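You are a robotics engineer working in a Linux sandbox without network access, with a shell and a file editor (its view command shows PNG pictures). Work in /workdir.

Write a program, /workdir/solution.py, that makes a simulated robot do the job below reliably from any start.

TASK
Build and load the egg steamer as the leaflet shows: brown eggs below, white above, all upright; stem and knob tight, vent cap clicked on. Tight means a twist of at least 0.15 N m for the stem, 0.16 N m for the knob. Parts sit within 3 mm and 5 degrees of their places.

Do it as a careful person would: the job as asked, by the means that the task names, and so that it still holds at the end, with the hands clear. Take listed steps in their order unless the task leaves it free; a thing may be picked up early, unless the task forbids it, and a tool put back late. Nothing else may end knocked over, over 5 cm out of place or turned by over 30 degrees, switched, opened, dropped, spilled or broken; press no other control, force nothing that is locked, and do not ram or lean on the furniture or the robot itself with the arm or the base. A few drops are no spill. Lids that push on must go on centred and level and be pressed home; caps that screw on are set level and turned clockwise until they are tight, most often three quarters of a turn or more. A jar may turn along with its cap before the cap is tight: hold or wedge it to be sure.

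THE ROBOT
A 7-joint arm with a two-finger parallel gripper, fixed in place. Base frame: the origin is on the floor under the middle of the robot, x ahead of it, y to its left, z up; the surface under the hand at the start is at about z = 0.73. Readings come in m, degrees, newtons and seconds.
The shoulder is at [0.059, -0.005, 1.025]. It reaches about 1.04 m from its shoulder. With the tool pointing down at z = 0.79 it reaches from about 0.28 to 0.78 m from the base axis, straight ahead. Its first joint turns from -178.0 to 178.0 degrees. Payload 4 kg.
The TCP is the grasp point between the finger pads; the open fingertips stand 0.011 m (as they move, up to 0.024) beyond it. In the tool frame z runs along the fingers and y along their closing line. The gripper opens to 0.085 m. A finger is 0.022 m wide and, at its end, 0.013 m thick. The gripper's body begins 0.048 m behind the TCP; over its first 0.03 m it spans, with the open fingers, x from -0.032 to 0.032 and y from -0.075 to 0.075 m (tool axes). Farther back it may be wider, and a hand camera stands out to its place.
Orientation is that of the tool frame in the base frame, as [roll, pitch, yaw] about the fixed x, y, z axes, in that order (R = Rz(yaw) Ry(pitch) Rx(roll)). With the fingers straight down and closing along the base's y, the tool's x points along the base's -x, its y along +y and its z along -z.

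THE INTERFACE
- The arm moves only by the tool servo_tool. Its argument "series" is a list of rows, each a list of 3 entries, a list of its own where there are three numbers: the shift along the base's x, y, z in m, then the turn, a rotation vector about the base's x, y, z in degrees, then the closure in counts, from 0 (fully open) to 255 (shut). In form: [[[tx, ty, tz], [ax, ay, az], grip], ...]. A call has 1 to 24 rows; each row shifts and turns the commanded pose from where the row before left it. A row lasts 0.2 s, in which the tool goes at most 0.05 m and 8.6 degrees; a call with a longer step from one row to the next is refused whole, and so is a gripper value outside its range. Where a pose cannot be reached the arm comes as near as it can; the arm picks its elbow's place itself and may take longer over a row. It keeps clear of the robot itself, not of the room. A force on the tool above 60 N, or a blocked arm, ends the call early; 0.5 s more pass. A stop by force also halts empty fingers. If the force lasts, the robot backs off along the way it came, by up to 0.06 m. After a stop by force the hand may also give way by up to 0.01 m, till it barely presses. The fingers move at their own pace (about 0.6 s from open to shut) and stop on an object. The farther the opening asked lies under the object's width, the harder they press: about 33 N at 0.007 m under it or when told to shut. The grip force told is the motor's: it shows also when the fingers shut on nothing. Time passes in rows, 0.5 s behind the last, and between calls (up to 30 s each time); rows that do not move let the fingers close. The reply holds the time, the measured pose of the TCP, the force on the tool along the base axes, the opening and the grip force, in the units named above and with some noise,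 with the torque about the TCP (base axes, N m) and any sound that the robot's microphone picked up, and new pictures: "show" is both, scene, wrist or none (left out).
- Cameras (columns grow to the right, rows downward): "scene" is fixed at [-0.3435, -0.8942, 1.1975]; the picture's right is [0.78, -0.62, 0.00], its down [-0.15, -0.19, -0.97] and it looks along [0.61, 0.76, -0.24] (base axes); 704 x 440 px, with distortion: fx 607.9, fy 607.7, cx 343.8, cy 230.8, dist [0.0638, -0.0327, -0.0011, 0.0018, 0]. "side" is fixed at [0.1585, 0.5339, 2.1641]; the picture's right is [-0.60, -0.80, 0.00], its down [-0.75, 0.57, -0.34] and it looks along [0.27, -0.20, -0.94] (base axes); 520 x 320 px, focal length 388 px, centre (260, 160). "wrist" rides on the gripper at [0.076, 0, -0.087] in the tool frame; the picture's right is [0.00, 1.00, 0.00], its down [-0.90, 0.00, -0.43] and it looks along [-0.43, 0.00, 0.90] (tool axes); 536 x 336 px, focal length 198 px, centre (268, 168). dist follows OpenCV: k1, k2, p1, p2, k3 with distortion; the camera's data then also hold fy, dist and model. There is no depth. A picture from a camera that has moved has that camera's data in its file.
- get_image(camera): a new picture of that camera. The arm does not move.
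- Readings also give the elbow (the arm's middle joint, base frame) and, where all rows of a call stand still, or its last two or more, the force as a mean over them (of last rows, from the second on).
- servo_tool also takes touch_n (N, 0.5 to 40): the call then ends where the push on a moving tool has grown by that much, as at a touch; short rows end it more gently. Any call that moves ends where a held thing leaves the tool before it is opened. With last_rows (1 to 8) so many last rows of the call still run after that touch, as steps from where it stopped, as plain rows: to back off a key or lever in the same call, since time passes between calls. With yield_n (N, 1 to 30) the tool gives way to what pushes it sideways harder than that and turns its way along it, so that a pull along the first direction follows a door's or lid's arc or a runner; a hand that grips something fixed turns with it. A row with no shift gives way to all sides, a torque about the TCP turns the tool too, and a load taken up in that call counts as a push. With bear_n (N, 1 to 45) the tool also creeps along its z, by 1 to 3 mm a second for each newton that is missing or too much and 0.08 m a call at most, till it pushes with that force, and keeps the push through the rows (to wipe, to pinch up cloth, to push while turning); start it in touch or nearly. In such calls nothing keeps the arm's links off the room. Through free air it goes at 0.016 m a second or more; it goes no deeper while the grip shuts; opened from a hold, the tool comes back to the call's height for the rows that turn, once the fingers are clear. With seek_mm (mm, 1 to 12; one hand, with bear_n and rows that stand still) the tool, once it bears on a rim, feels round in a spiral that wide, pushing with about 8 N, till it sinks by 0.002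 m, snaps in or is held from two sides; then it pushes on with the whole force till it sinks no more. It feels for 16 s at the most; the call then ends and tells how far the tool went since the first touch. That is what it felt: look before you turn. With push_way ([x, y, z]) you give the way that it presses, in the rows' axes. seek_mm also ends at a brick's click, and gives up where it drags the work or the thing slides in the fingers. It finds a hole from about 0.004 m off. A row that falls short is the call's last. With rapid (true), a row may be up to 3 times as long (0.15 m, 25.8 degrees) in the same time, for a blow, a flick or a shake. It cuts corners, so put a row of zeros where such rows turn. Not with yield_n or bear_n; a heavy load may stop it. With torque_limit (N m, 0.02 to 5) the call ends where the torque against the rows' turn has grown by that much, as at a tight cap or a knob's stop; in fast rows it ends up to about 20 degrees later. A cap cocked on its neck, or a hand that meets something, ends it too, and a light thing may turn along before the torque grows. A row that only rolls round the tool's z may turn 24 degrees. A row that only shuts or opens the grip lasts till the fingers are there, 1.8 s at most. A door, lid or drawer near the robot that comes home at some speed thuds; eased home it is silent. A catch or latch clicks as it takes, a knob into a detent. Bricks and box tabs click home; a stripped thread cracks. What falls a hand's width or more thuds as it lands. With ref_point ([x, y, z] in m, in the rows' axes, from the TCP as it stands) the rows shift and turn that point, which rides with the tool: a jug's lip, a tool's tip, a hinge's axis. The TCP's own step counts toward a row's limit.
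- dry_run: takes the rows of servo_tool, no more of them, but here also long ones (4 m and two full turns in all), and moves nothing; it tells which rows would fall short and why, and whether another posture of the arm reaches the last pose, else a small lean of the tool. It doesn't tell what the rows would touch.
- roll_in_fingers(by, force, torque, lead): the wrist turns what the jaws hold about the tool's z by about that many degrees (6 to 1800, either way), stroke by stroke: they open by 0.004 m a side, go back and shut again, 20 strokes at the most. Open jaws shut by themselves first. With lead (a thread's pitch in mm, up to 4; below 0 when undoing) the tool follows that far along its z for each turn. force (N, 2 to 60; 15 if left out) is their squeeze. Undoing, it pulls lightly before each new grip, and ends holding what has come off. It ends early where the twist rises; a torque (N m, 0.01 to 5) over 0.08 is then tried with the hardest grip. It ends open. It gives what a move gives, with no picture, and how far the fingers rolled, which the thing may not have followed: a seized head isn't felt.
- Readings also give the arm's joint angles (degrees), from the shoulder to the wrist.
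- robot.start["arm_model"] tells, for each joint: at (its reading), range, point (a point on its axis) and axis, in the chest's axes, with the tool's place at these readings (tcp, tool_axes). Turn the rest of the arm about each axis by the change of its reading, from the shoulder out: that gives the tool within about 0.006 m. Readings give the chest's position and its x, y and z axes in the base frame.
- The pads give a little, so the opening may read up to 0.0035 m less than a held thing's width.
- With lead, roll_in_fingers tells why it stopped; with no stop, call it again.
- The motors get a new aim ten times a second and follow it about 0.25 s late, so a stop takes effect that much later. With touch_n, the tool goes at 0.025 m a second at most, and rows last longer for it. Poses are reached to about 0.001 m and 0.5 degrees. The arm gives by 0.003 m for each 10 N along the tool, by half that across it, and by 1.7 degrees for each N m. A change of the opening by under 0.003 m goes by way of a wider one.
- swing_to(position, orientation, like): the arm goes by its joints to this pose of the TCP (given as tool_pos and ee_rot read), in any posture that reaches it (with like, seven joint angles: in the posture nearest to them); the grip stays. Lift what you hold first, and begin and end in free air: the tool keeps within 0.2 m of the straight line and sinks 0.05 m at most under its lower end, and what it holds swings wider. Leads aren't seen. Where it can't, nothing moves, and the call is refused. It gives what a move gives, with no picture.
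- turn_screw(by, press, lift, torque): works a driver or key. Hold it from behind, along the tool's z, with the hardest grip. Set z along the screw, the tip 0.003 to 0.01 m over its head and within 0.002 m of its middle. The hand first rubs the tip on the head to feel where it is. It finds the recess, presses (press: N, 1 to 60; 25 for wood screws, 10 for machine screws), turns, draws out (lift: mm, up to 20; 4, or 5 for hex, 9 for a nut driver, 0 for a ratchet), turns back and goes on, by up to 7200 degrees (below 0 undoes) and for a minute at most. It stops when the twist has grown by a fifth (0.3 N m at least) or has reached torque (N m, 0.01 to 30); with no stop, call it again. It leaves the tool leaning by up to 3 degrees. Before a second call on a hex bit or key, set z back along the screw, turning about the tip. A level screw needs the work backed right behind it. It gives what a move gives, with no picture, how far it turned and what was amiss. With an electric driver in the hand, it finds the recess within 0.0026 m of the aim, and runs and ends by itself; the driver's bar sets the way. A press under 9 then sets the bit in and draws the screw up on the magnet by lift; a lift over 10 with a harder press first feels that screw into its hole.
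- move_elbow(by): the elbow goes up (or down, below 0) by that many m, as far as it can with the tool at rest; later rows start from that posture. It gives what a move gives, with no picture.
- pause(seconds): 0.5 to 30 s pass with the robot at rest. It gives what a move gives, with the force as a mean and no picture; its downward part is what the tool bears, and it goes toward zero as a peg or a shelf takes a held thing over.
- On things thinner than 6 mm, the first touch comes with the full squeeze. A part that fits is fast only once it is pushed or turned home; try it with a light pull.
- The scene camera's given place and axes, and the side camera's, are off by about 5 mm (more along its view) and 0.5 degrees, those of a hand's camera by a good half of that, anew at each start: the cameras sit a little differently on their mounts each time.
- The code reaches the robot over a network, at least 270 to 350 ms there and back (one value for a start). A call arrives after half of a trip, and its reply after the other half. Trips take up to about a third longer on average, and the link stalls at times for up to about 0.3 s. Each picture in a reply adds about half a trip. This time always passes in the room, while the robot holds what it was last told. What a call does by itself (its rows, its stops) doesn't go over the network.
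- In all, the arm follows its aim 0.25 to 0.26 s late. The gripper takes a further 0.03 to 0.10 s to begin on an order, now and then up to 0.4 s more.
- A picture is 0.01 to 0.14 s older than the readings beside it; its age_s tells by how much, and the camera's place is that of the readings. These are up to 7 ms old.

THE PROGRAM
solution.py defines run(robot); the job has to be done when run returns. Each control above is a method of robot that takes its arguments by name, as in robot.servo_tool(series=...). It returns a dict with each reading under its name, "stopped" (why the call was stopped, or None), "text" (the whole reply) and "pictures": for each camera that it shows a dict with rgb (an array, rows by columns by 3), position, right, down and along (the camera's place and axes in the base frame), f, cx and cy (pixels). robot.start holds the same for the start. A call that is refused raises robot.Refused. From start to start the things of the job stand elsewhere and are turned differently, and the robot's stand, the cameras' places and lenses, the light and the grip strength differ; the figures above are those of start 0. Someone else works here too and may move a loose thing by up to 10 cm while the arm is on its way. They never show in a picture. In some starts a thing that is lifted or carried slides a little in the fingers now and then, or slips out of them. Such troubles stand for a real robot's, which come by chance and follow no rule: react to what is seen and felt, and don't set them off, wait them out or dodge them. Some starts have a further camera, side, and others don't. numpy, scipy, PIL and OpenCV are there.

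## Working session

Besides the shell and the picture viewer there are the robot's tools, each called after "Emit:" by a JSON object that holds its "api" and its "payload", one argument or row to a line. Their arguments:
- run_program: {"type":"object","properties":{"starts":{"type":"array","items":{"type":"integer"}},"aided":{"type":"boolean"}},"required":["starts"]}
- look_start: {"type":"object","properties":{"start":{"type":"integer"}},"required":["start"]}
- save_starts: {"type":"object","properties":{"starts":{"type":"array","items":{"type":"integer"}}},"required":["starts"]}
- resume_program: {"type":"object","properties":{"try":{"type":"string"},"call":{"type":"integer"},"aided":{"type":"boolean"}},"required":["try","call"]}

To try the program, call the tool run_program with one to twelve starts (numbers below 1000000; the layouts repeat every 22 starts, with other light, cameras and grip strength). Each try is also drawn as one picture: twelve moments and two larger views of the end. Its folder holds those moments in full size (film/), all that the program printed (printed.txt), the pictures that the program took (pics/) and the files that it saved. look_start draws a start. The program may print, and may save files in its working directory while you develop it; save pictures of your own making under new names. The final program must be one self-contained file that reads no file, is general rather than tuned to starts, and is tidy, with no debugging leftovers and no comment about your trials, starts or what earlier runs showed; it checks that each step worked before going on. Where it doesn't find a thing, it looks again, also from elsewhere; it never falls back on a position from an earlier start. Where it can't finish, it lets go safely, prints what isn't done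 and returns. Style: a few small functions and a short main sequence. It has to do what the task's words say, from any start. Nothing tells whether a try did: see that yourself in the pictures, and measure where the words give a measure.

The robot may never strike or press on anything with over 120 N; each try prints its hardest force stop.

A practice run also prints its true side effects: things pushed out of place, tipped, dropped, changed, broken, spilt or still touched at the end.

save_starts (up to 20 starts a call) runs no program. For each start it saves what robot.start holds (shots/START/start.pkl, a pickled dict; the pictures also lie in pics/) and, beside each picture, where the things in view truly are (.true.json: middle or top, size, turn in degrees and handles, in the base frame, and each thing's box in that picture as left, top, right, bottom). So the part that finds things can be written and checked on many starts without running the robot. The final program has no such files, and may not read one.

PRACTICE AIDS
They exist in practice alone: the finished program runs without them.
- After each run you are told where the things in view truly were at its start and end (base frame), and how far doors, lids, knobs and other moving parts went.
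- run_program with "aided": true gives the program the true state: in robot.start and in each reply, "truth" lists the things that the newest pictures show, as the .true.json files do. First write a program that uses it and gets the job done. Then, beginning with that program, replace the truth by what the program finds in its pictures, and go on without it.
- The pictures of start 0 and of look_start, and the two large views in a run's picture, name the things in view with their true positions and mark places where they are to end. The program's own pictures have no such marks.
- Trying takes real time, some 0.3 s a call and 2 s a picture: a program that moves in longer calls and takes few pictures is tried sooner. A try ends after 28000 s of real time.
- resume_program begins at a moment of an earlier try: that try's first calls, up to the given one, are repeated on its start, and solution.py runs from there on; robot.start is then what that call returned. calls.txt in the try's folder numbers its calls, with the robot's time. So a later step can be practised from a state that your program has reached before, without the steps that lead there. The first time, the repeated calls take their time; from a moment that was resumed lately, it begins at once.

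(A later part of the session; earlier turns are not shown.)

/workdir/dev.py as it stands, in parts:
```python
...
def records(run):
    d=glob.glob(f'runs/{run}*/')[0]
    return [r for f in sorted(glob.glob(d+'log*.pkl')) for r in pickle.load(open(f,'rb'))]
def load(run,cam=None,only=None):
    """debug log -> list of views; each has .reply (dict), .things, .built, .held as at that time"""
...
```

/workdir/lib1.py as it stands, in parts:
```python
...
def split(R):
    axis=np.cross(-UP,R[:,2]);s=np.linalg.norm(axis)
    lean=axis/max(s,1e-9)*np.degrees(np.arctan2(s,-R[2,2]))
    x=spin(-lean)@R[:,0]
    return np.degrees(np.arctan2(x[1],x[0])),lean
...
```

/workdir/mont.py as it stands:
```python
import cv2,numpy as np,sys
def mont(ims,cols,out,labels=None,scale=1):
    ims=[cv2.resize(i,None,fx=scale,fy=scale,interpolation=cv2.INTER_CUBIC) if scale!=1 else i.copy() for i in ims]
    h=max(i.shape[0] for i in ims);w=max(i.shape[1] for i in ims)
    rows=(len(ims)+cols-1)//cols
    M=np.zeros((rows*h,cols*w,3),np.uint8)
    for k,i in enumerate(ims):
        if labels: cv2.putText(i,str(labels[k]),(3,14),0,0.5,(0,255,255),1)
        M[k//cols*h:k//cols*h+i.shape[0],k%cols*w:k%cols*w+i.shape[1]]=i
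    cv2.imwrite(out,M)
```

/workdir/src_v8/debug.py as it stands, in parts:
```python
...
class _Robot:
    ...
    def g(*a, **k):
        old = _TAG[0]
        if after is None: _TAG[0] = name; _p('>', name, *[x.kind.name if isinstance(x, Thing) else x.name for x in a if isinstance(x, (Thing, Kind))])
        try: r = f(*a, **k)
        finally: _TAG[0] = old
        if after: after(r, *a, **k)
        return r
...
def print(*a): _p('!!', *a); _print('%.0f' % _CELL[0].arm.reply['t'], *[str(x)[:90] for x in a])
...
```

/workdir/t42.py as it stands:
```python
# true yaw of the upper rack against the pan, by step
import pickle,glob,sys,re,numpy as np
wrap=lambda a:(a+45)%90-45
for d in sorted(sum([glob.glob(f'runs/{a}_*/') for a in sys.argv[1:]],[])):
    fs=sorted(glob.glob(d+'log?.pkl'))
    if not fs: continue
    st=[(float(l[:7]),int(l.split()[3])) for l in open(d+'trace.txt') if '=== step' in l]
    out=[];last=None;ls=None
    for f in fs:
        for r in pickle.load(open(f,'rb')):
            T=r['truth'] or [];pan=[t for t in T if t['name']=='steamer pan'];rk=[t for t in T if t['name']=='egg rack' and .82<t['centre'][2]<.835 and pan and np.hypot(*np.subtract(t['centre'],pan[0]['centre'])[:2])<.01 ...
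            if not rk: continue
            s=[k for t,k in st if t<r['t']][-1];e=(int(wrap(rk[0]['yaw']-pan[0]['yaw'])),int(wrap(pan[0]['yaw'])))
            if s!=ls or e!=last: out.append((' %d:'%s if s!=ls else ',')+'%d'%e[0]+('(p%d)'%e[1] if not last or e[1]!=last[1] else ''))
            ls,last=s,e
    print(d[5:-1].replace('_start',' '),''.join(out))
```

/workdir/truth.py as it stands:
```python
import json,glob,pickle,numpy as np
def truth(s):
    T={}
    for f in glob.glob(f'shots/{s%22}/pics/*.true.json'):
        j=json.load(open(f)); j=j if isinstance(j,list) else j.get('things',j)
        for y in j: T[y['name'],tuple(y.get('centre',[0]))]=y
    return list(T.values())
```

Emit:
{"api": "run_program", "payload": {
  "starts": [127,128,129,130,131,132,133,134,135,136,137,138],
  "aided": true
}}

```text
start 127: the program ran to its end; ended at 2670 s after 1358 calls; force stops 0; side effects: none; picture: runs/036_start127/film.png
truly, at the start (base frame, m): steamer pan middle [0.463, 0.079, 0.757], turned -92.0 degrees; egg rack middle [0.692, 0.434, 0.741], turned 80.0 degrees; egg rack middle [0.693, 0.216, 0.741], turned -84.0 degrees; large egg middle [0.424, 0.454, 0.765], turned -88.0 degrees; large egg middle [0.426, 0.391, 0.765], turned -88.0 degrees; large egg middle [0.428, 0.328, 0.765], turned -88.0 degrees; large egg middle [0.415, 0.532, 0.758], turned 93.0 degrees; large egg middle [0.488, 0.456, 0.765], turned -88.0 degrees; large egg middle [0.363, 0.316, 0.758], turned 92.0 degrees; large egg middle [0.492, 0.33, 0.765], turned -88.0 degrees; large egg middle [0.493, 0.267, 0.765], turned -88.0 degrees; steamer dome middle [0.574, -0.188, 0.81], turned 86.0 degrees; stem middle [0.609, -0.05, 0.769], turned -157.0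 degrees; knob middle [0.384, -0.086, 0.74], turned 65.0 degrees; vent cap middle [0.407, -0.282, 0.737], turned 54.0 degrees; egg holder middle [0.459, 0.361, 0.74], turned -88.0 degrees
truly, at the end (base frame, m): steamer pan middle [0.465, 0.08, 0.757], turned -92.0 degrees; egg rack middle [0.466, 0.08, 0.828], turned -1.0 degrees; egg rack middle [0.466, 0.08, 0.761], turned 178.0 degrees; large egg middle [0.503, 0.041, 0.768], turned -158.0 degrees; large egg middle [0.505, 0.117, 0.767], turned -103.0 degrees; large egg middle [0.429, 0.12, 0.767], turned -170.0 degrees; large egg middle [0.427, 0.043, 0.767], turned 100.0 degrees; large egg middle [0.505, 0.117, 0.835], turned 132.0 degrees; large egg middle [0.429, 0.119, 0.835], turned -166.0 degrees; large egg middle [0.427, 0.043, 0.835], turned 141.0 degrees; large egg middle [0.503, 0.041, 0.835], turned -40.0 degrees; steamer dome middle [0.466, 0.081, 0.832], turned 85.0 degrees; stem middle [0.465, 0.08, 0.811], turned -169.0 degrees; knob middle [0.465, 0.08, 0.849], turned 52.0 degrees; vent cap middle [0.466, 0.081, 0.912], turned 51.0 degrees; leaflet middle [0.905, 0.041, 0.863], turned -90.0 degrees
508 Setback: the brown egg has left the fingers
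566 Setback: the brown egg has left the fingers
wall 3298

start 128: the program ran to its end; ended at 2066 s after 986 calls; force stops 0; side effects: none; picture: runs/036_start128/film.png
truly, at the start (base frame, m): steamer pan middle [0.488, 0.13, 0.757], turned -90.0 degrees; egg rack middle [0.711, 0.463, 0.741], turned -90.0 degrees; egg rack middle [0.663, 0.265, 0.741], turned -90.0 degrees; large egg middle [0.586, 0.56, 0.758], turned -96.0 degrees; large egg middle [0.483, 0.577, 0.758], turned -20.0 degrees; large egg middle [0.362, 0.478, 0.758], turned -172.0 degrees; large egg middle [0.365, 0.296, 0.758], turned 15.0 degrees; large egg middle [0.398, 0.58, 0.758], turned 105.0 degrees; large egg middle [0.498, 0.435, 0.765], turned -88.0 degrees; large egg middle [0.5, 0.372, 0.765], turned -88.0 degrees; large egg middle [0.503, 0.309, 0.765], turned -88.0 degrees; steamer dome middle [0.608, -0.118, 0.81], turned -89.0 degrees; stem middle [0.361, 0.102, 0.769], turned 94.0 degrees; knob middle [0.562, -0.249, 0.74], turned -10.0 degrees; vent cap middle [0.472, -0.142, 0.737], turned -37.0 degrees
truly, at the end (base frame, m): steamer pan middle [0.487, 0.131, 0.757], turned -90.0 degrees; egg rack middle [0.487, 0.132, 0.828], turned 180.0 degrees; egg rack middle [0.487, 0.132, 0.761], turned 179.0 degrees; large egg middle [0.449, 0.094, 0.767], turned -79.0 degrees; large egg middle [0.45, 0.17, 0.768], turned -150.0 degrees; large egg middle [0.526, 0.169, 0.767], turned -124.0 degrees; large egg middle [0.525, 0.093, 0.768], turned -17.0 degrees; large egg middle [0.526, 0.17, 0.835], turned -95.0 degrees; large egg middle [0.449, 0.094, 0.835], turned 155.0 degrees; large egg middle [0.449, 0.17, 0.835], turned -29.0 degrees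; large egg middle [0.525, 0.093, 0.834], turned -34.0 degrees; steamer dome middle [0.487, 0.132, 0.832], turned -92.0 degrees; stem middle [0.487, 0.131, 0.811], turned 81.0 degrees; knob middle [0.487, 0.131, 0.849], turned -21.0 degrees; vent cap middle [0.487, 0.132, 0.912], turned -40.0 degrees; leaflet middle [0.891, 0.071, 0.863], turned -90.0 degrees
1173 Setback: the hand met something at the knob
1216 Setback: the hand met something at the knob
wall 2649

start 129: the program ran to its end; ended at 3969 s after 2108 calls; force stops 0; side effects: none; picture: runs/036_start129/film.png
truly, at the start (base frame, m): steamer pan middle [0.488, 0.13, 0.757], turned -90.0 degrees; egg rack middle [0.638, 0.46, 0.741], turned -90.0 degrees; egg rack middle [0.663, 0.265, 0.741], turned -90.0 degrees; large egg middle [0.434, 0.509, 0.765], turned -89.0 degrees; large egg middle [0.435, 0.446, 0.765], turned -89.0 degrees; large egg middle [0.435, 0.383, 0.765], turned -89.0 degrees; large egg middle [0.363, 0.377, 0.758], turned -175.0 degrees; large egg middle [0.363, 0.491, 0.758], turned 175.0 degrees; large egg middle [0.488, 0.587, 0.758], turned -54.0 degrees; large egg middle [0.633, 0.605, 0.758], turned -154.0 degrees; large egg middle [0.5, 0.321, 0.765], turned -89.0 degrees; steamer dome middle [0.633, -0.126, 0.81], turned -158.0 degrees; stem middle [0.357, 0.035, 0.769], turned -41.0 degrees; knob middle [0.619, 0.044, 0.74], turned 23.0 degrees; vent cap middle [0.441, -0.092, 0.737], turned 106.0 degrees; egg holder middle [0.467, 0.415, 0.74], turned -89.0 degrees
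truly, at the end (base frame, m): steamer pan middle [0.485, 0.13, 0.757], turned -90.0 degrees; egg rack middle [0.485, 0.13, 0.828], turned 0.0 degrees; egg rack middle [0.484, 0.13, 0.761], turned 180.0 degrees; large egg middle [0.446, 0.092, 0.768], turned -57.0 degrees; large egg middle [0.446, 0.168, 0.768], turned 13.0 degrees; large egg middle [0.522, 0.168, 0.768], turned -121.0 degrees; large egg middle [0.522, 0.091, 0.767], turned 124.0 degrees; large egg middle [0.447, 0.169, 0.835], turned 68.0 degrees; large egg middle [0.446, 0.092, 0.835], turned 164.0 degrees; large egg middle [0.523, 0.168, 0.835], turned -94.0 degrees; large egg middle [0.523, 0.092, 0.834], turned -78.0 degrees; steamer dome middle [0.485, 0.13, 0.832], turned -153.0 degrees; stem middle [0.485, 0.13, 0.811], turned -52.0 degrees; knob middle [0.485, 0.13, 0.849], turned 10.0 degrees; vent cap middle [0.485, 0.13, 0.912], turned 103.0 degrees; leaflet middle [0.877, 0.135, 0.863], turned -93.0 degrees
1504 Setback: the arm was stopped (stopped in row 6: the held thing left the tool; the commande
1907 Setback: the brown eggs do not all stand upright
wall 4801

start 130: the program ran to its end; ended at 2214 s after 1088 calls; force stops 0; side effects: none; picture: runs/036_start130/film.png
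truly, at the start (base frame, m): steamer pan middle [0.488, 0.13, 0.757], turned -90.0 degrees; egg rack middle [0.677, 0.447, 0.741], turned -90.0 degrees; egg rack middle [0.663, 0.265, 0.741], turned -90.0 degrees; large egg middle [0.404, 0.566, 0.758], turned -94.0 degrees; large egg middle [0.544, 0.509, 0.758], turned 176.0 degrees; large egg middle [0.406, 0.368, 0.765], turned -90.0 degrees; large egg middle [0.406, 0.305, 0.765], turned -90.0 degrees; large egg middle [0.47, 0.493, 0.765], turned -90.0 degrees; large egg middle [0.474, 0.572, 0.758], turned -5.0 degrees; large egg middle [0.659, 0.582, 0.758], turned 137.0 degrees; large egg middle [0.642, 0.106, 0.758], turned 85.0 degrees; steamer dome middle [0.624, -0.137, 0.81], turned 57.0 degrees; stem middle [0.361, -0.02, 0.769], turned -84.0 degrees; knob middle [0.431, -0.053, 0.74], turned -138.0 degrees; vent cap middle [0.391, -0.143, 0.737], turned 171.0 degrees; red checked towel middle [0.461, -0.374, 0.75]
truly, at the end (base frame, m): steamer pan middle [0.49, 0.13, 0.757], turned -90.0 degrees; egg rack middle [0.49, 0.13, 0.828], turned -179.0 degrees; egg rack middle [0.49, 0.131, 0.761], turned 180.0 degrees; large egg middle [0.452, 0.169, 0.767], turned 146.0 degrees; large egg middle [0.452, 0.093, 0.768], turned -160.0 degrees; large egg middle [0.528, 0.092, 0.768], turned 172.0 degrees; large egg middle [0.529, 0.169, 0.768], turned -90.0 degrees; large egg middle [0.529, 0.092, 0.835], turned 115.0 degrees; large egg middle [0.453, 0.091, 0.835], turned -137.0 degrees; large egg middle [0.528, 0.169, 0.835], turned 63.0 degrees; large egg middle [0.452, 0.168, 0.835], turned 41.0 degrees; steamer dome middle [0.49, 0.13, 0.832], turned 58.0 degrees; stem middle [0.49, 0.13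, 0.811], turned -93.0 degrees; knob middle [0.49, 0.13, 0.849], turned -165.0 degrees; vent cap middle [0.49, 0.13, 0.912], turned 168.0 degrees; leaflet middle [0.901, 0.092, 0.863], turned -91.0 degrees
wall 2970

start 131: the program ran to its end; ended at 1268 s after 642 calls; force stops 0; side effects: es egg1 on the floor; picture: runs/036_start131/film.png
truly, at the start (base frame, m): steamer pan middle [0.518, 0.092, 0.757], turned -84.0 degrees; egg rack middle [0.759, 0.429, 0.741], turned 98.0 degrees; egg rack middle [0.727, 0.208, 0.741], turned -97.0 degrees; large egg middle [0.498, 0.532, 0.758], turned -4.0 degrees; large egg middle [0.609, 0.554, 0.758], turned 153.0 degrees; large egg middle [0.621, 0.366, 0.758], turned 24.0 degrees; large egg middle [0.471, 0.275, 0.765], turned -90.0 degrees; large egg middle [0.423, 0.527, 0.758], turned 64.0 degrees; large egg middle [0.396, 0.458, 0.758], turned -1.0 degrees; large egg middle [0.412, 0.348, 0.758], turned 7.0 degrees; large egg middle [0.609, 0.455, 0.758], turned 1.0 degrees; steamer dome middle [0.611, -0.228, 0.81], turned -91.0 degrees; stem middle [0.449, -0.188, 0.769], turned 177.0 degrees; knob middle [0.597, -0.1, 0.74], turned -15.0 degrees; vent cap middle [0.67, 0.07, 0.737], turned -47.0 degrees; egg holder middle [0.503, 0.37, 0.74], turned -90.0 degrees
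truly, at the end (base frame, m): steamer pan middle [0.518, 0.092, 0.757], turned -84.0 degrees; egg rack middle [0.759, 0.429, 0.741], turned 98.0 degrees; egg rack middle [0.518, 0.093, 0.761], turned -174.0 degrees; large egg middle [0.476, 0.127, 0.768], turned -145.0 degrees; large egg middle [0.606, 0.261, 0.021], turned 112.0 degrees; large egg middle [0.552, 0.134, 0.768], turned -95.0 degrees; large egg middle [0.56, 0.058, 0.768], turned -65.0 degrees; large egg middle [0.423, 0.527, 0.758], turned 64.0 degrees; large egg middle [0.396, 0.458, 0.758], turned -1.0 degrees; large egg middle [0.412, 0.348, 0.758], turned 7.0 degrees; large egg middle [0.622, 0.495, 0.751], turned -8.0 degrees; steamer dome middle [0.611, -0.228, 0.81], turned -91.0 degrees; stem middle [0.518, 0.092, 0.811], turned -144.0 degrees; knob middle [0.597, -0.1, 0.74], turned -15.0 degrees; vent cap middle [0.67, 0.07, 0.737], turned -47.0 degrees; blue dishcloth middle [0.636, -0.419, 0.753]
581 Setback: the arm was stopped (stopped in row 8: the held thing left the tool; the commande
927 Setback: the brown egg is not to be seen
1011 Setback: not found: brown egg
1097 Setback: not found: brown egg
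1180 Setback: not found: brown egg
1263 Setback: not found: brown egg
1263 Not done: brown eggs, upper rack, lining up the upper rack, knob, tightening the knob, white eggs, d
wall 1554

start 132: the program ran to its end; ended at 3561 s after 1785 calls; force stops 0; side effects: none; picture: runs/036_start132/film.png
truly, at the start (base frame, m): steamer pan middle [0.513, 0.086, 0.757], turned -91.0 degrees; egg rack middle [0.704, 0.484, 0.741], turned 83.0 degrees; egg rack middle [0.723, 0.237, 0.741], turned -92.0 degrees; large egg middle [0.471, 0.464, 0.765], turned -90.0 degrees; large egg middle [0.471, 0.401, 0.765], turned -90.0 degrees; large egg middle [0.471, 0.338, 0.765], turned -90.0 degrees; large egg middle [0.471, 0.275, 0.765], turned -90.0 degrees; large egg middle [0.493, 0.522, 0.758], turned -179.0 degrees; large egg middle [0.535, 0.401, 0.765], turned -90.0 degrees; large egg middle [0.409, 0.496, 0.758], turned 82.0 degrees; large egg middle [0.535, 0.275, 0.765], turned -90.0 degrees; steamer dome middle [0.693, -0.197, 0.81], turned -113.0 degrees; stem middle [0.446, -0.108, 0.769], turned -54.0 degrees; knob middle [0.652, 0.037, 0.74], turned -69.0 degrees; vent cap middle [0.527, -0.177, 0.737], turned 175.0 degrees; red checked towel middle [0.511, -0.424, 0.75]
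truly, at the end (base frame, m): steamer pan middle [0.512, 0.086, 0.757], turned -93.0 degrees; egg rack middle [0.512, 0.086, 0.828], turned -4.0 degrees; egg rack middle [0.512, 0.085, 0.761], turned 175.0 degrees; large egg middle [0.47, 0.051, 0.768], turned -23.0 degrees; large egg middle [0.477, 0.127, 0.768], turned 158.0 degrees; large egg middle [0.546, 0.044, 0.768], turned -173.0 degrees; large egg middle [0.553, 0.12, 0.768], turned -126.0 degrees; large egg middle [0.553, 0.122, 0.835], turned -169.0 degrees; large egg middle [0.472, 0.05, 0.834], turned -171.0 degrees; large egg middle [0.477, 0.126, 0.835], turned 0.0 degrees; large egg middle [0.548, 0.045, 0.834], turned 120.0 degrees; steamer dome middle [0.513, 0.086, 0.832], turned -112.0 degrees; stem middle [0.512, 0.086, 0.811], turned -68.0 degrees; knob middle [0.512, 0.086, 0.849], turned -75.0 degrees; vent cap middle [0.513, 0.086, 0.913], turned 171.0 degrees; leaflet middle [0.938, 0.036, 0.863], turned -88.0 degrees
1076 Setback: the brown egg did not come to rest in its hole
1103 Setback: the brown egg did not come to rest in its hole
2574 Setback: the white egg is not where it was
wall 4310

start 133: the program ran to its end; ended at 2209 s after 1074 calls; force stops 0; side effects: none; picture: runs/036_start133/film.png
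truly, at the start (base frame, m): steamer pan middle [0.563, 0.116, 0.757], turned -94.0 degrees; egg rack middle [0.816, 0.478, 0.741], turned -30.0 degrees; egg rack middle [0.786, 0.233, 0.741], turned -92.0 degrees; large egg middle [0.471, 0.588, 0.758], turned -90.0 degrees; large egg middle [0.46, 0.45, 0.758], turned -179.0 degrees; large egg middle [0.548, 0.385, 0.765], turned -96.0 degrees; large egg middle [0.541, 0.322, 0.765], turned -96.0 degrees; large egg middle [0.539, 0.606, 0.758], turned 113.0 degrees; large egg middle [0.641, 0.582, 0.758], turned 0.0 degrees; large egg middle [0.611, 0.378, 0.765], turned -96.0 degrees; large egg middle [0.444, 0.53, 0.751], turned 79.0 degrees; steamer dome middle [0.71, -0.146, 0.81], turned -7.0 degrees; stem middle [0.738, 0.008, 0.769], turned -150.0 degrees; knob middle [0.524, -0.058, 0.74], turned -152.0 degrees; vent cap middle [0.555, -0.133, 0.737], turned -52.0 degrees; egg holder middle [0.583, 0.413, 0.74], turned -96.0 degrees
truly, at the end (base frame, m): steamer pan middle [0.561, 0.113, 0.757], turned -95.0 degrees; egg rack middle [0.56, 0.113, 0.828], turned -5.0 degrees; egg rack middle [0.56, 0.113, 0.761], turned -6.0 degrees; large egg middle [0.519, 0.078, 0.768], turned -65.0 degrees; large egg middle [0.595, 0.071, 0.767], turned 141.0 degrees; large egg middle [0.526, 0.154, 0.767], turned 6.0 degrees; large egg middle [0.602, 0.147, 0.768], turned -114.0 degrees; large egg middle [0.519, 0.078, 0.835], turned 98.0 degrees; large egg middle [0.602, 0.148, 0.834], turned -152.0 degrees; large egg middle [0.525, 0.154, 0.835], turned -23.0 degrees; large egg middle [0.595, 0.072, 0.835], turned 20.0 degrees; steamer dome middle [0.561, 0.112, 0.832], turned -2.0 degrees; stem middle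 [0.561, 0.113, 0.811], turned 175.0 degrees; knob middle [0.561, 0.113, 0.849], turned -169.0 degrees; vent cap middle [0.561, 0.112, 0.912], turned -59.0 degrees; leaflet middle [0.985, 0.085, 0.863], turned -90.0 degrees
wall 2782

start 134: the program ran to its end; ended at 2336 s after 1134 calls; force stops 0; side effects: none; picture: runs/036_start134/film.png
truly, at the start (base frame, m): steamer pan middle [0.538, 0.08, 0.757], turned -90.0 degrees; egg rack middle [0.8, 0.421, 0.741], turned -9.0 degrees; egg rack middle [0.713, 0.215, 0.741], turned -90.0 degrees; large egg middle [0.392, 0.437, 0.758], turned 167.0 degrees; large egg middle [0.481, 0.382, 0.765], turned -85.0 degrees; large egg middle [0.411, 0.247, 0.758], turned -96.0 degrees; large egg middle [0.493, 0.257, 0.765], turned -85.0 degrees; large egg middle [0.541, 0.527, 0.758], turned -120.0 degrees; large egg middle [0.545, 0.388, 0.765], turned -85.0 degrees; large egg middle [0.551, 0.325, 0.765], turned -85.0 degrees; large egg middle [0.557, 0.263, 0.765], turned -85.0 degrees; steamer dome middle [0.621, -0.185, 0.81], turned -123.0 degrees; stem middle [0.441, -0.23, 0.769], turned 34.0 degrees; knob middle [0.404, 0.004, 0.74], turned -89.0 degrees; vent cap middle [0.44, -0.124, 0.737], turned 11.0 degrees; egg holder middle [0.516, 0.354, 0.74], turned -85.0 degrees
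truly, at the end (base frame, m): steamer pan middle [0.536, 0.079, 0.757], turned -90.0 degrees; egg rack middle [0.537, 0.079, 0.828], turned -92.0 degrees; egg rack middle [0.535, 0.079, 0.761], turned -1.0 degrees; large egg middle [0.498, 0.117, 0.767], turned 123.0 degrees; large egg middle [0.497, 0.041, 0.768], turned -71.0 degrees; large egg middle [0.573, 0.04, 0.768], turned -122.0 degrees; large egg middle [0.574, 0.117, 0.768], turned -54.0 degrees; large egg middle [0.576, 0.116, 0.834], turned 166.0 degrees; large egg middle [0.497, 0.043, 0.835], turned -12.0 degrees; large egg middle [0.5, 0.119, 0.835], turned 125.0 degrees; large egg middle [0.573, 0.04, 0.835], turned -134.0 degrees; steamer dome middle [0.537, 0.078, 0.832], turned -118.0 degrees; stem middle [0.536, 0.079, 0.811], turned 20.0 degrees; knob middle [0.536, 0.079, 0.849], turned -92.0 degrees; vent cap middle [0.537, 0.078, 0.912], turned 8.0 degrees; leaflet middle [0.934, 0.058, 0.863], turned -95.0 degrees
915 Setback: the hand met something at the knob
wall 2974

start 135: the program ran to its end; ended at 3071 s after 1572 calls; force stops 0; side effects: none; picture: runs/036_start135/film.png
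truly, at the start (base frame, m): steamer pan middle [0.488, 0.13, 0.757], turned -90.0 degrees; egg rack middle [0.714, 0.526, 0.741], turned 120.0 degrees; egg rack middle [0.669, 0.261, 0.741], turned -89.0 degrees; large egg middle [0.429, 0.504, 0.765], turned -91.0 degrees; large egg middle [0.515, 0.587, 0.758], turned 40.0 degrees; large egg middle [0.428, 0.378, 0.765], turned -91.0 degrees; large egg middle [0.427, 0.315, 0.765], turned -91.0 degrees; large egg middle [0.359, 0.42, 0.758], turned 2.0 degrees; large egg middle [0.492, 0.441, 0.765], turned -91.0 degrees; large egg middle [0.492, 0.378, 0.765], turned -91.0 degrees; large egg middle [0.491, 0.315, 0.765], turned -91.0 degrees; steamer dome middle [0.596, -0.17, 0.81], turned 180.0 degrees; stem middle [0.36, 0.032, 0.769], turned 69.0 degrees; knob middle [0.409, -0.121, 0.74], turned -1.0 degrees; vent cap middle [0.534, -0.036, 0.737], turned -129.0 degrees; egg holder middle [0.46, 0.41, 0.74], turned -91.0 degrees
truly, at the end (base frame, m): steamer pan middle [0.487, 0.127, 0.757], turned -90.0 degrees; egg rack middle [0.486, 0.126, 0.828], turned -178.0 degrees; egg rack middle [0.486, 0.126, 0.761], turned 0.0 degrees; large egg middle [0.524, 0.088, 0.767], turned 169.0 degrees; large egg middle [0.448, 0.088, 0.767], turned 169.0 degrees; large egg middle [0.525, 0.164, 0.767], turned -102.0 degrees; large egg middle [0.448, 0.165, 0.767], turned -79.0 degrees; large egg middle [0.447, 0.164, 0.835], turned -34.0 degrees; large egg middle [0.523, 0.166, 0.835], turned -147.0 degrees; large egg middle [0.449, 0.087, 0.835], turned -157.0 degrees; large egg middle [0.525, 0.089, 0.835], turned -60.0 degrees; steamer dome middle [0.485, 0.126, 0.832], turned 174.0 degrees; stem middle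 [0.487, 0.127, 0.811], turned 60.0 degrees; knob middle [0.487, 0.127, 0.849], turned -9.0 degrees; vent cap middle [0.486, 0.126, 0.913], turned -113.0 degrees; leaflet middle [0.888, 0.062, 0.863], turned -85.0 degrees
wall 3955

start 136: the program ran to its end; ended at 5324 s after 2806 calls; force stops 0; side effects: none; picture: runs/036_start136/film.png
truly, at the start (base frame, m): steamer pan middle [0.519, 0.094, 0.757], turned -88.0 degrees; egg rack middle [0.722, 0.45, 0.741], turned 70.0 degrees; egg rack middle [0.751, 0.115, 0.741], turned -93.0 degrees; large egg middle [0.471, 0.464, 0.765], turned -90.0 degrees; large egg middle [0.412, 0.475, 0.758], turned -176.0 degrees; large egg middle [0.471, 0.338, 0.765], turned -90.0 degrees; large egg middle [0.471, 0.275, 0.765], turned -90.0 degrees; large egg middle [0.533, 0.536, 0.758], turned -97.0 degrees; large egg middle [0.535, 0.401, 0.765], turned -90.0 degrees; large egg middle [0.398, 0.341, 0.758], turned 108.0 degrees; large egg middle [0.535, 0.275, 0.765], turned -90.0 degrees; steamer dome middle [0.69, -0.178, 0.81], turned 106.0 degrees; stem middle [0.491, -0.088, 0.769], turned 39.0 degrees; knob middle [0.547, -0.115, 0.74], turned 2.0 degrees; vent cap middle [0.448, -0.178, 0.737], turned 175.0 degrees; egg holder middle [0.503, 0.37, 0.74], turned -90.0 degrees
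truly, at the end (base frame, m): steamer pan middle [0.52, 0.094, 0.757], turned -88.0 degrees; egg rack middle [0.521, 0.094, 0.828], turned 12.0 degrees; egg rack middle [0.52, 0.094, 0.761], turned -176.0 degrees; large egg middle [0.484, 0.054, 0.767], turned -120.0 degrees; large egg middle [0.479, 0.13, 0.767], turned 127.0 degrees; large egg middle [0.555, 0.135, 0.767], turned -98.0 degrees; large egg middle [0.56, 0.058, 0.768], turned -96.0 degrees; large egg middle [0.55, 0.14, 0.835], turned 14.0 degrees; large egg middle [0.567, 0.065, 0.835], turned -42.0 degrees; large egg middle [0.492, 0.049, 0.834], turned -89.0 degrees; large egg middle [0.476, 0.124, 0.835], turned 103.0 degrees; steamer dome middle [0.521, 0.094, 0.832], turned 103.0 degrees; stem middle [0.52, 0.094, 0.811], turned 40.0 degrees; knob middle [0.52, 0.094, 0.849], turned 3.0 degrees; vent cap middle [0.521, 0.094, 0.912], turned 177.0 degrees; leaflet middle [0.957, 0.078, 0.863], turned -88.0 degrees
2061 Setback: the white egg is not where it was
3420 Setback: the white eggs do not all stand upright
wall 6678

start 137: the program ran to its end; ended at 2437 s after 1185 calls; force stops 0; side effects: none; picture: runs/036_start137/film.png
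truly, at the start (base frame, m): steamer pan middle [0.431, 0.089, 0.757], turned -91.0 degrees; egg rack middle [0.622, 0.424, 0.741], turned 68.0 degrees; egg rack middle [0.652, 0.203, 0.741], turned -91.0 degrees; large egg middle [0.386, 0.456, 0.765], turned -87.0 degrees; large egg middle [0.39, 0.393, 0.765], turned -87.0 degrees; large egg middle [0.393, 0.33, 0.765], turned -87.0 degrees; large egg middle [0.31, 0.302, 0.758], turned -137.0 degrees; large egg middle [0.45, 0.459, 0.765], turned -87.0 degrees; large egg middle [0.453, 0.396, 0.765], turned -87.0 degrees; large egg middle [0.449, 0.53, 0.758], turned -2.0 degrees; large egg middle [0.46, 0.27, 0.765], turned -87.0 degrees; steamer dome middle [0.583, -0.168, 0.81], turned 90.0 degrees; stem middle [0.367, -0.258, 0.769], turned 80.0 degrees; knob middle [0.372, -0.14, 0.74], turned -3.0 degrees; vent cap middle [0.504, -0.296, 0.737], turned 31.0 degrees
truly, at the end (base frame, m): steamer pan middle [0.428, 0.087, 0.757], turned -91.0 degrees; egg rack middle [0.428, 0.086, 0.828], turned -1.0 degrees; egg rack middle [0.428, 0.087, 0.761], turned -92.0 degrees; large egg middle [0.388, 0.05, 0.768], turned -17.0 degrees; large egg middle [0.391, 0.126, 0.768], turned -30.0 degrees; large egg middle [0.467, 0.123, 0.768], turned -112.0 degrees; large egg middle [0.464, 0.047, 0.768], turned -165.0 degrees; large egg middle [0.467, 0.124, 0.835], turned 106.0 degrees; large egg middle [0.39, 0.125, 0.834], turned -35.0 degrees; large egg middle [0.389, 0.049, 0.834], turned 11.0 degrees; large egg middle [0.465, 0.048, 0.835], turned -11.0 degrees; steamer dome middle [0.429, 0.087, 0.832], turned 88.0 degrees; stem middle [0.428, 0.087, 0.811], turned 69.0 degrees; knob middle [0.428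, 0.087, 0.849], turned -13.0 degrees; vent cap middle [0.429, 0.087, 0.912], turned 27.0 degrees; leaflet middle [0.859, 0.145, 0.863], turned -91.0 degrees
wall 2992

start 138: the program ran to its end; ended at 3168 s after 1575 calls; force stops 0; side effects: none; picture: runs/036_start138/film.png
truly, at the start (base frame, m): steamer pan middle [0.474, 0.112, 0.757], turned -84.0 degrees; egg rack middle [0.684, 0.508, 0.741], turned -91.0 degrees; egg rack middle [0.686, 0.221, 0.741], turned -91.0 degrees; large egg middle [0.47, 0.582, 0.758], turned 103.0 degrees; large egg middle [0.622, 0.367, 0.758], turned -127.0 degrees; large egg middle [0.421, 0.389, 0.765], turned -90.0 degrees; large egg middle [0.362, 0.308, 0.758], turned 33.0 degrees; large egg middle [0.549, 0.554, 0.758], turned -14.0 degrees; large egg middle [0.354, 0.534, 0.758], turned 145.0 degrees; large egg middle [0.485, 0.389, 0.765], turned -90.0 degrees; large egg middle [0.485, 0.326, 0.765], turned -90.0 degrees; steamer dome middle [0.688, -0.153, 0.81], turned 82.0 degrees; stem middle [0.408, -0.057, 0.769], turned 44.0 degrees; knob middle [0.381, -0.175, 0.74], turned 96.0 degrees; vent cap middle [0.455, -0.183, 0.737], turned 129.0 degrees
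truly, at the end (base frame, m): steamer pan middle [0.475, 0.108, 0.757], turned -84.0 degrees; egg rack middle [0.475, 0.107, 0.828], turned -175.0 degrees; egg rack middle [0.475, 0.107, 0.761], turned -175.0 degrees; large egg middle [0.44, 0.066, 0.767], turned 129.0 degrees; large egg middle [0.434, 0.142, 0.767], turned 84.0 degrees; large egg middle [0.516, 0.072, 0.767], turned -141.0 degrees; large egg middle [0.509, 0.148, 0.768], turned 75.0 degrees; large egg middle [0.509, 0.148, 0.835], turned -115.0 degrees; large egg middle [0.44, 0.065, 0.835], turned -127.0 degrees; large egg middle [0.433, 0.141, 0.835], turned -14.0 degrees; large egg middle [0.516, 0.072, 0.835], turned -41.0 degrees; steamer dome middle [0.476, 0.106, 0.832], turned 89.0 degrees; stem middle [0.475, 0.108, 0.811], turned 27.0 degrees; knob middle [0.475, 0.108, 0.849], turned 77.0 degrees; vent cap middle [0.476, 0.106, 0.912], turned 123.0 degrees; leaflet middle [0.886, 0.204, 0.863], turned -91.0 degrees
wall 3843
```

```bash
cd /workdir; python3 t42.py 036; python3 sumr.py 036
```

```text
036 127  6:2(p-1) 7:2 8:2 9:2,0(p-2) 10:0,1 11:1 12:1 13:1 15:1
036 128  6:2(p0) 7:2 8:2 9:2,0 10:0 11:0 12:0 13:0 15:0
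036 129  6:2(p0) 7:2 8:2 9:2,1 10:1,2,0,-1,0 11:0 12:0 13:0 15:0
036 130  6:2(p0) 7:2 8:2 9:2,0 10:0,1,0,1 11:1 12:1 13:1 15:1
036 131 
036 132  6:2(p-3) 7:2 8:2 9:2,0 10:0,-1,0,-1 11:-1 12:-1 13:-1 15:-1
036 133  6:3(p-5) 7:3,2 8:2 9:2,0 10:0,1,0 11:0 12:0 13:0 15:0
036 134  6:2(p0) 7:2 8:2,0 9:0,-3 10:-3,-4,-3,-2 11:-2 12:-2 13:-2 15:-2
036 135  6:2(p0) 7:2 8:2 9:2,1 10:1,2,1,2,3,2,1,2 11:2 12:2 13:2 15:2
036 136  6:0(p2) 7:0,2 8:2 9:2,1 10:1,2,1,2,3,2,1,2,1,2,3,4,5,4,5,6,5,11,10,9,10,11,10 11:10 12:10 13:10 15:10
036 137  6:2(p-1) 7:2 8:2 9:2,0 10:0 11:0 12:0 13:0 15:0
036 138  6:2(p6) 7:2 8:2 9:2,-1 10:-1 11:-1 12:-1 13:-1 15:-1
036_start127 yaw  | dome [] | push 1p 3p 5pppppppppppppppp 6p 8p 10pppp 11p 13p  T-T
      eggs [18, 4] 4/2 1/1 3/1 2/1 2/1 0/1 2/2 1/0 0/1 1/1 1/2 1/0 1/1 2/1 2/3 0/1 | 1/0 1/0 1/0 3/0
036_start128 yaw  | dome [] | push 1p 3p 5pppppppp 6p 8p 10pppp 11p 13p  TT
      eggs [8, 4] 1/1 0/0 1/1 1/0 1/0 2/1 1/1 1/1 | 1/0 1/0 1/0 2/1
036_start129 yaw  | dome [] | push 1p 3p 5ppppppppppppppppppppppppppppppppp 6p 8p 10pppppppp 11p 13p  TT
      eggs [34, 8] 5/1 1/0 2/0 3/1 1/0 4/0 4/1 3/1 2/1 3/0 2/2 3/1 3/1 3/0 3/2 1/0 2/2 3/1 4/3 1/0 3/2 2/1 2/2 1/0 2/1 3/1 2/2 2/1 3/1 3/1 2/2 0/1 1/1 3/1 2/2 2/1 | 2/1 2/0 3/2 6/1 1/1 2/1 2/0 4/0
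036_start130 yaw  | dome [] | push 1p 3p 5pppp 6p 8p 10pppppppppppp 11p 13p  TT
      eggs [4, 12] 1/0 2/0 1/0 2/1 | 0/0 2/1 1/0 2/0 2/1 1/1 2/1 2/1 1/1 1/1 1/1 2/0
036_start131 yaw  | dome [] | push 1p 3p 5ppppp  T
      eggs [11] 
036_start132 yaw  | dome [] | push 1p 3p 5pppppppppppppppppppp 6p 8p 10pppppppppppp 11p 13p  TT
      eggs [22, 13] 0/1 3/0 2/1 2/1 2/1 3/0 3/0 2/0 5/5 2/0 3/0 1/0 2/2 3/1 3/0 0/0 1/1 2/0 2/1 1/0 | 2/2 1/0 0/2 3/2 2/1 2/0 2/1 6/1 1/0 2/1 1/1 3/1
036_start133 yaw  | dome [] | push 1pp 3p 5pppppppp 6pp 8p 10ppppp 11p 13p  TT
      eggs [8, 5] 1/0 3/1 1/0 2/0 1/0 1/0 3/1 2/0 | 2/2 1/1 1/0 3/1
036_start134 yaw  | dome [] | push 1p 3p 5pppp 6p 8p 10pppppppppppp 11p 13p  TT
      eggs [4, 12] 3/0 0/0 3/1 0/0 | 2/0 2/0 2/0 4/1 3/1 2/1 2/1 4/1 4/0 1/3 2/1 4/0
036_start135 yaw  | dome [] | push 1p 3p 5pppppppppppppppp 6p 8p 10pppppppppppp 11p 13p  TT
      eggs [16, 12] 2/0 0/1 3/1 3/2 4/1 3/0 3/1 2/0 1/1 3/0 2/1 1/0 2/0 3/1 3/1 2/0 | 2/0 2/0 2/1 4/0 1/1 2/1 2/0 5/1 3/1 1/1 2/1 4/0
036_start136 yaw  | dome [] | push 1p 3p 5pppppppppppp 6p 8p 10ppppppppppppppppppppppppppppppppppppppppppppp 11p 13p  TT
      eggs [12, 46] 3/0 1/0 3/1 2/0 2/0 3/0 2/2 1/1 3/0 2/0 2/1 1/0 | 1/1 2/0 2/0 1/2 1/1 2/0 2/0 6/1 1/0 2/0 1/0 4/0 2/0 2/0 2/0 6/0 3/0 2/1 1/0 3/0 1/0 2/0 2/0 4/1 2/0 3/1 2/0 3/0 1/0 3/1 1/1 4/0 2/1 4/1 2/2 4/0 3/2 2/0 3/0 4/1 2/0 2/1 3/1 2/1 2/0 2/1 3/0 3/0
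036_start137 yaw  | dome [] | push 1p 3p 5pppppppppppp 6p 8p 10pppp 11p 13p  TT
      eggs [12, 4] 2/0 1/1 2/1 1/0 1/0 2/1 1/1 1/0 2/1 2/1 2/1 1/0 | 0/0 1/0 2/0 1/0
036_start138 yaw  | dome [] | push 1p 3p 5pppppppppppppppppppppppp 6p 8p 10pppp 11p 13p  T-T
      eggs [24, 4] 2/3 1/1 1/1 1/0 1/0 1/1 2/1 2/2 0/0 1/1 1/1 1/2 2/1 2/1 2/1 3/2 1/1 2/1 2/1 3/2 0/0 2/1 2/1 2/1 | 1/1 1/0 1/1 3/0
{4: (np.float64(nan), np.float64(nan)), 9: (np.float64(nan), np.float64(nan))}
numpy/_core/fromnumeric.py:3860: RuntimeWarning: Mean of empty slice.
  return _methods._mean(a, axis=axis, dtype=dtype,
numpy/_core/_methods.py:144: RuntimeWarning: invalid value encountered in scalar divide
  ret = ret.dtype.type(ret / rcount)
numpy/_core/_methods.py:222: RuntimeWarning: Degrees of freedom <= 0 for slice
  ret = _var(a, axis=axis, dtype=dtype, out=out, ddof=ddof,
numpy/_core/_methods.py:180: RuntimeWarning: invalid value encountered in divide
  arrmean = um.true_divide(arrmean, div, out=arrmean,
numpy/_core/_methods.py:214: RuntimeWarning: invalid value encountered in scalar divide
  ret = ret.dtype.type(ret / rcount)
```

```bash
cd /workdir && cat > t46.py <<'EOF'
# true yaws of pan, stem, upper rack, knob from step 9 on
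import pickle,glob,sys,numpy as np
for d in sorted(sum([glob.glob(f'runs/{a}*/') for a in sys.argv[1:]],[])):
    fs=sorted(glob.glob(d+'log*.pkl'),key=lambda f:int(f.split('log')[-1][:-4] or 0))
    if not fs or not glob.glob(d+'trace.txt'): continue
    st=[(float(l[:7]),int(l.split()[3])) for l in open(d+'trace.txt') if '=== step' in l]
    out=[];last=None
    for f in fs:
        for r in pickle.load(open(f,'rb')):
            s=[k for t,k in st if t<r['t']][-1]
            if s<9: continue
            T=r['truth'] or [];g=lambda n:[t['yaw'] for t in T if t['name']==n and (n!='egg rack' or t['centre'][2]>.82)]
            e=[g(n) for n in('steamer pan','stem','egg rack','knob')]
            if not all(e): continue
            e=tuple(int(x[0]) for x in e)
            if e!=last: out.append('%d@%d:%s'%(s,r['t'],','.join(map(str,e))))
            last=e
    print(d[5:-1],' '.join(out[1:]))
EOF
python3 t46.py 036_start136 036_start135 036_start134 036_start129 036_start132; sed 's/ q \[[^]]*\]//' runs/036_start130/trace.txt | grep -n "fit refit\|fit load_eggs\|fit update" | sed -n '/fit load_eggs.*white/{=;q}'; sed 's/ q \[[^]]*\]//' runs/036_start130/trace.txt | grep -B9 -m1 "fit load_eggs.*white" | cut -c1-200
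```

```text
036_start129 9@3111:-90,-51,1,11 10@3328:-90,-51,2,11 10@3467:-90,-50,2,12 10@3490:-90,-52,0,10 10@3582:-90,-52,-1,10 10@3604:-90,-52,0,10
036_start132 9@2315:-93,-68,-3,-75 10@2957:-93,-68,-4,-75 10@3094:-93,-68,-3,-75 10@3155:-93,-68,-4,-75 10@3224:-93,-69,-4,-76 10@3244:-93,-68,-4,-75
036_start134 9@1223:-90,20,-93,-93 10@1702:-90,20,-94,-93 10@1723:-90,20,-93,-93 10@2060:-90,20,-92,-92
036_start135 9@1977:-90,59,-179,-11 10@2127:-90,59,-179,-10 10@2334:-90,59,-178,-10 10@2392:-90,60,-178,-10 10@2410:-90,60,-179,-10 10@2539:-90,60,-178,-10 10@2597:-90,60,-178,-9 10@2656:-90,61,-177,-9 10@2678:-90,61,-178,-9 10@2721:-90,60,-178,-9 10@2787:-90,60,-179,-9 10@2810:-90,60,-178,-9
036_start136 9@1790:-88,31,3,-6 10@1891:-88,32,3,-6 10@1957:-88,31,3,-6 10@2034:-88,32,4,-6 10@2151:-88,31,3,-6 10@2310:-88,32,4,-5 10@2407:-88,32,4,-6 10@2436:-88,32,4,-5 10@2479:-88,32,5,-5 10@2501:-88,33,5,-5 10@2563:-88,32,5,-5 10@2588:-88,32,4,-5 10@2760:-88,32,4,-6 10@2824:-88,31,4,-6 10@2848:-88,31,3,-6 10@2942:-88,32,4,-6 10@3040:-88,31,3,-6 10@3063:-88,31,4,-6 10@3122:-88,32,4,-6 10@3183:-88,31,4,-6 10@3240:-88,32,4,-6 10@3338:-88,31,4,-6 10@3383:-88,32,4,-5 10@3779:-88,32,5,-5 10@3826:-88,33,5,-4 10@3850:-88,33,5,-5 10@3956:-88,32,5,-5 10@4043:-88,33,5,-4 10@4072:-88,34,6,-3 10@4109:-88,34,7,-3 10@4133:-88,34,6,-3 10@4169:-88,35,7,-2 10@4190:-88,35,8,-2 10@4390:-88,35,7,-2 10@4574:-88,40,13,3 10@4622:-88,41,13,4 10@4649:-88,39,12,2 10@4688:-88,39,11,2 10@4770:-88,40,12,3 10@4897:-88,39,12,2 10@4923:-88,41,13,4 10@4962:-88,40,12,3 10@4988:-88,39,12,3 10@5046:-88,40,12,3
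141
1455.4   fit refit 4v 1t q 0.62 pan [0.4898 0.1299 0.7302] tilt 0.0@0 yaw 89.8 TRUE [0.49, 0.13, 0.757] yaw -90.0 tilt 0
1455.4   fit refit 4v 1t q 0.58 pan [0.4898 0.1299 0.7302] tilt 0.0@0 yaw 90.9 TRUE [0.49, 0.13, 0.757] yaw -90.0 tilt 0
1455.4   fit refit 4v 1t q 0.44 pan [0.4897 0.1298 0.7302] tilt 0.0@0 yaw 82.2 TRUE [0.49, 0.13, 0.757] yaw -90.0 tilt 0
1455.4   fit refit 4v 1t q 0.48 pan [0.4898 0.1298 0.7302] tilt 0.0@0 yaw 97.1 TRUE [0.49, 0.13, 0.757] yaw -90.0 tilt 0
1455.4   fit refit 4v 1t q 0.63 rack [0.4904 0.1296 0.8173] tilt 0.0@0 yaw -90.1 TRUE [0.49, 0.13, 0.828] yaw -180.0 tilt 0
1455.4   fit refit 4v 1t q 0.65 rack [0.4904 0.1296 0.8173] tilt 0.0@0 yaw -95.2 TRUE [0.49, 0.13, 0.828] yaw -180.0 tilt 0
1455.4   fit refit 4v 1t q 0.64 rack [0.4904 0.1297 0.8173] tilt 0.0@0 yaw -84.0 TRUE [0.49, 0.13, 0.828] yaw -180.0 tilt 0
1455.4   fit refit 4v 1t q 0.51 rack [0.4904 0.1296 0.8173] tilt 0.0@0 yaw -99.2 TRUE [0.49, 0.13, 0.828] yaw -180.0 tilt 0
1455.4   fit refit 4v 1t q 0.48 rack [0.4904 0.1296 0.8173] tilt 0.0@0 yaw -79.7 TRUE [0.49, 0.13, 0.828] yaw -180.0 tilt 0
1455.4   fit load_eggs 4v 1t q 0.79 white egg [0.452  0.1674 0.8332] tilt 0.3@17 yaw -39.1 TRUE [0.452, 0.168, 0.835] yaw 58.0 tilt 0
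```

```bash
cd /workdir && sed 's/ q \[[^]]*\]//' runs/036_start131/trace.txt | grep -B14 -A12 -m1 "held thing left" | cut -c1-210; sed 's/ q \[[^]]*\]//' runs/036_start129/trace.txt | grep -B3 -A3 -m1 "held thing left" | cut -c1-210; python3 - <<'EOF'
from dev import *
for r in records('036_start131'):
    if 560<r['t']<700: print(round(r['t']),[(t['centre'],t['tilt']) for t in r['truth'] if t['name']=='large egg' and (t['centre'][2]<.7 or t['centre'][0]>.57)])
EOF
```

```text
 556.5      #242 st 1  [0.6385, 0.2512, 0.9401] F [0.6, -0.4, -0.2] Mz -0.02 w 0.0582 0.1 ['mean force: [0.21, -0.25, -0.07]']
 561.5      #243 st 5  [0.6013, 0.3538, 0.9402] F [0.2, -0.1, -0.2] Mz -0.03 w 0.0582 0.1 
 563.3      #244 st 4  [0.6193, 0.3664, 0.8276] F [-0.2, 0.5, -0.4] Mz 0.04 w 0.0582 0.0 
 565.1    pic 57 reach
 565.1   fit confirm 1v 1t q 0.93 brown egg [0.6208 0.3672 0.7551] tilt 1.7@-146 yaw -0.4 TRUE [0.621, 0.366, 0.758] yaw 24.0 tilt 0
 565.1   fit confirm 3v 1t q 0.92 brown egg [0.6208 0.3672 0.755 ] tilt 2.0@-163 yaw -0.4 TRUE [0.621, 0.366, 0.758] yaw 24.0 tilt 0
 565.1      #246 st 15 {'touch_n': 5} [0.6194, 0.367, 0.77] F [0.5, -0.2, -0.7] Mz -0.01 w 0.0582 0.1 
 569.6      #247 st 1  [0.6188, 0.3661, 0.7696] F [0.1, 0.2, 0.5] Mz -0.02 w 0.0582 0.0 
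 570.7      #248 st 1  [0.6198, 0.3655, 0.7681] F [0.7, -0.5, -0.1] Mz 0.02 w 0.0582 0.1 
 571.8      #249 st 1  [0.6189, 0.3661, 0.7681] F [0.9, 0.1, -0.5] Mz 0.01 w 0.0582 0.1 
 572.9      #250 st 8  [0.619, 0.366, 0.7681] F [-0.8, 0.1, 0.2] Mz -0.01 w 0.0582 0.1 ['mean force: [-0.13, 0.07, -0.06]']
 575.4      #251 st 1  [0.619, 0.366, 0.7683] F [-1.1, -0.5, -0.6] Mz -0.02 w 0.042 13.2 ['mean force: [-0.05, 0.01, 0.18]']
 577.1      #252 st 3  [0.6188, 0.366, 0.8287] F [-1.3, 0.6, -1.0] Mz 0.03 w 0.042 13.3 
 578.8   place heading -72 tilt 10 1.0 seat [0.4759 0.1279 0.7664]
 578.8      #253 st 24  [0.5988, 0.3499, 0.9532] F [0.5, 0.1, -1.1] Mz 0.0 w 0.0385 0.0 ['heard: thud', 'stopped in row 8: the held thing left the tool']
 581.3 !! Setback: the arm was stopped (stopped in row 8: the held thing left the tool; the commanded pose is now the measured one)
 581.3 > recover
 581.3      #254 st 1  [0.5987, 0.3501, 0.9538] F [0.8, -0.1, -0.7] Mz 0.01 w 0.0482 0.0 ['mean force: [-0.15, 0.23, -0.08]', 'heard: thud, thud']
 582.7 > locate brown egg
 582.7      #255 st 6  [0.4912, 0.4355, 0.9395] F [0.2, -0.3, -0.1] Mz 0.06 w 0.0482 0.1 
 584.9      #256 st 1  [0.4913, 0.4354, 0.9395] F [0.5, -0.7, 0.0] Mz -0.01 w 0.0482 0.0 
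 586.0    pic 58 locate
 586.0      #258 st 10  [0.6337, 0.2173, 0.9402] F [0.4, -0.4, -0.1] Mz 0.03 w 0.0482 0.2 
 589.6      #259 st 1  [0.6327, 0.2176, 0.9398] F [0.2, 0.2, 0.5] Mz -0.02 w 0.0482 0.2 
 590.8    pic 59 locate
 590.8   fit update 2v 1t q 0.05 brown egg [0.5915 0.3536 0.6994] tilt 0.2@95 yaw -0.5 TRUE [0.612, 0.425, 0.751] yaw -106.0 tilt 101
 590.8   search brown egg ['brown egg [0.6139 0.4249 0.752 ] tilt 103.0@147 yaw 78.6']
1499.6      #791 st 1  [0.5243, 0.0916, 0.7792] F [-0.1, 1.2, 1.9] Mz 0.01 w 0.0421 15.1 ['mean force: [0.05, 0.79, 0.9]']
1500.8      #792 st 2  [0.5233, 0.0908, 0.8381] F [0.9, 0.8, -0.8] Mz -0.03 w 0.0421 15.0 
1502.2   place heading -61 tilt 0 1.0 seat [0.5244 0.0916 0.7669]
1502.2      #793 st 6  [0.5251, 0.0916, 0.9558] F [-0.8, 0.2, 0.1] Mz -0.03 w 0.0375 0.2 ['heard: thud', 'stopped in row 6: the held thing left the tool']
1504.5 !! Setback: the arm was stopped (stopped in row 6: the held thing left the tool; the commanded pose is now the measured one)
1504.5 > recover
1504.5      #794 st 1  [0.5252, 0.0915, 0.956] F [-0.1, -0.2, 0.5] Mz 0.0 w 0.0477 0.1 ['mean force: [0.12, 0.06, 0.17]']
565 [([0.609, 0.554, 0.758], 0), ([0.621, 0.366, 0.758], 0), ([0.609, 0.455, 0.758], 0)]
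586 [([0.606, 0.261, 0.021], 93), ([0.612, 0.425, 0.751], 101), ([0.622, 0.495, 0.751], 93)]
591 [([0.606, 0.261, 0.021], 93), ([0.612, 0.425, 0.751], 101), ([0.622, 0.495, 0.751], 93)]
595 [([0.606, 0.261, 0.021], 93), ([0.612, 0.425, 0.751], 101), ([0.622, 0.495, 0.751], 93)]
600 [([0.606, 0.261, 0.021], 93), ([0.612, 0.425, 0.751], 101), ([0.622, 0.495, 0.751], 93)]
607 [([0.606, 0.261, 0.021], 93), ([0.612, 0.425, 0.751], 101), ([0.622, 0.495, 0.751], 93)]
611 [([0.606, 0.261, 0.021], 93), ([0.612, 0.425, 0.751], 101), ([0.622, 0.495, 0.751], 93)]
626 [([0.606, 0.261, 0.021], 93), ([0.612, 0.425, 0.751], 101), ([0.622, 0.495, 0.751], 93)]
655 [([0.606, 0.261, 0.021], 93), ([0.622, 0.495, 0.751], 93)]
676 [([0.606, 0.261, 0.021], 93), ([0.622, 0.495, 0.751], 93)]
680 [([0.606, 0.261, 0.021], 93), ([0.622, 0.495, 0.751], 93)]
685 [([0.606, 0.261, 0.021], 93), ([0.622, 0.495, 0.751], 93)]
689 [([0.606, 0.261, 0.021], 93), ([0.622, 0.495, 0.751], 93)]
700 [([0.606, 0.261, 0.021], 93), ([0.622, 0.495, 0.751], 93)]
```

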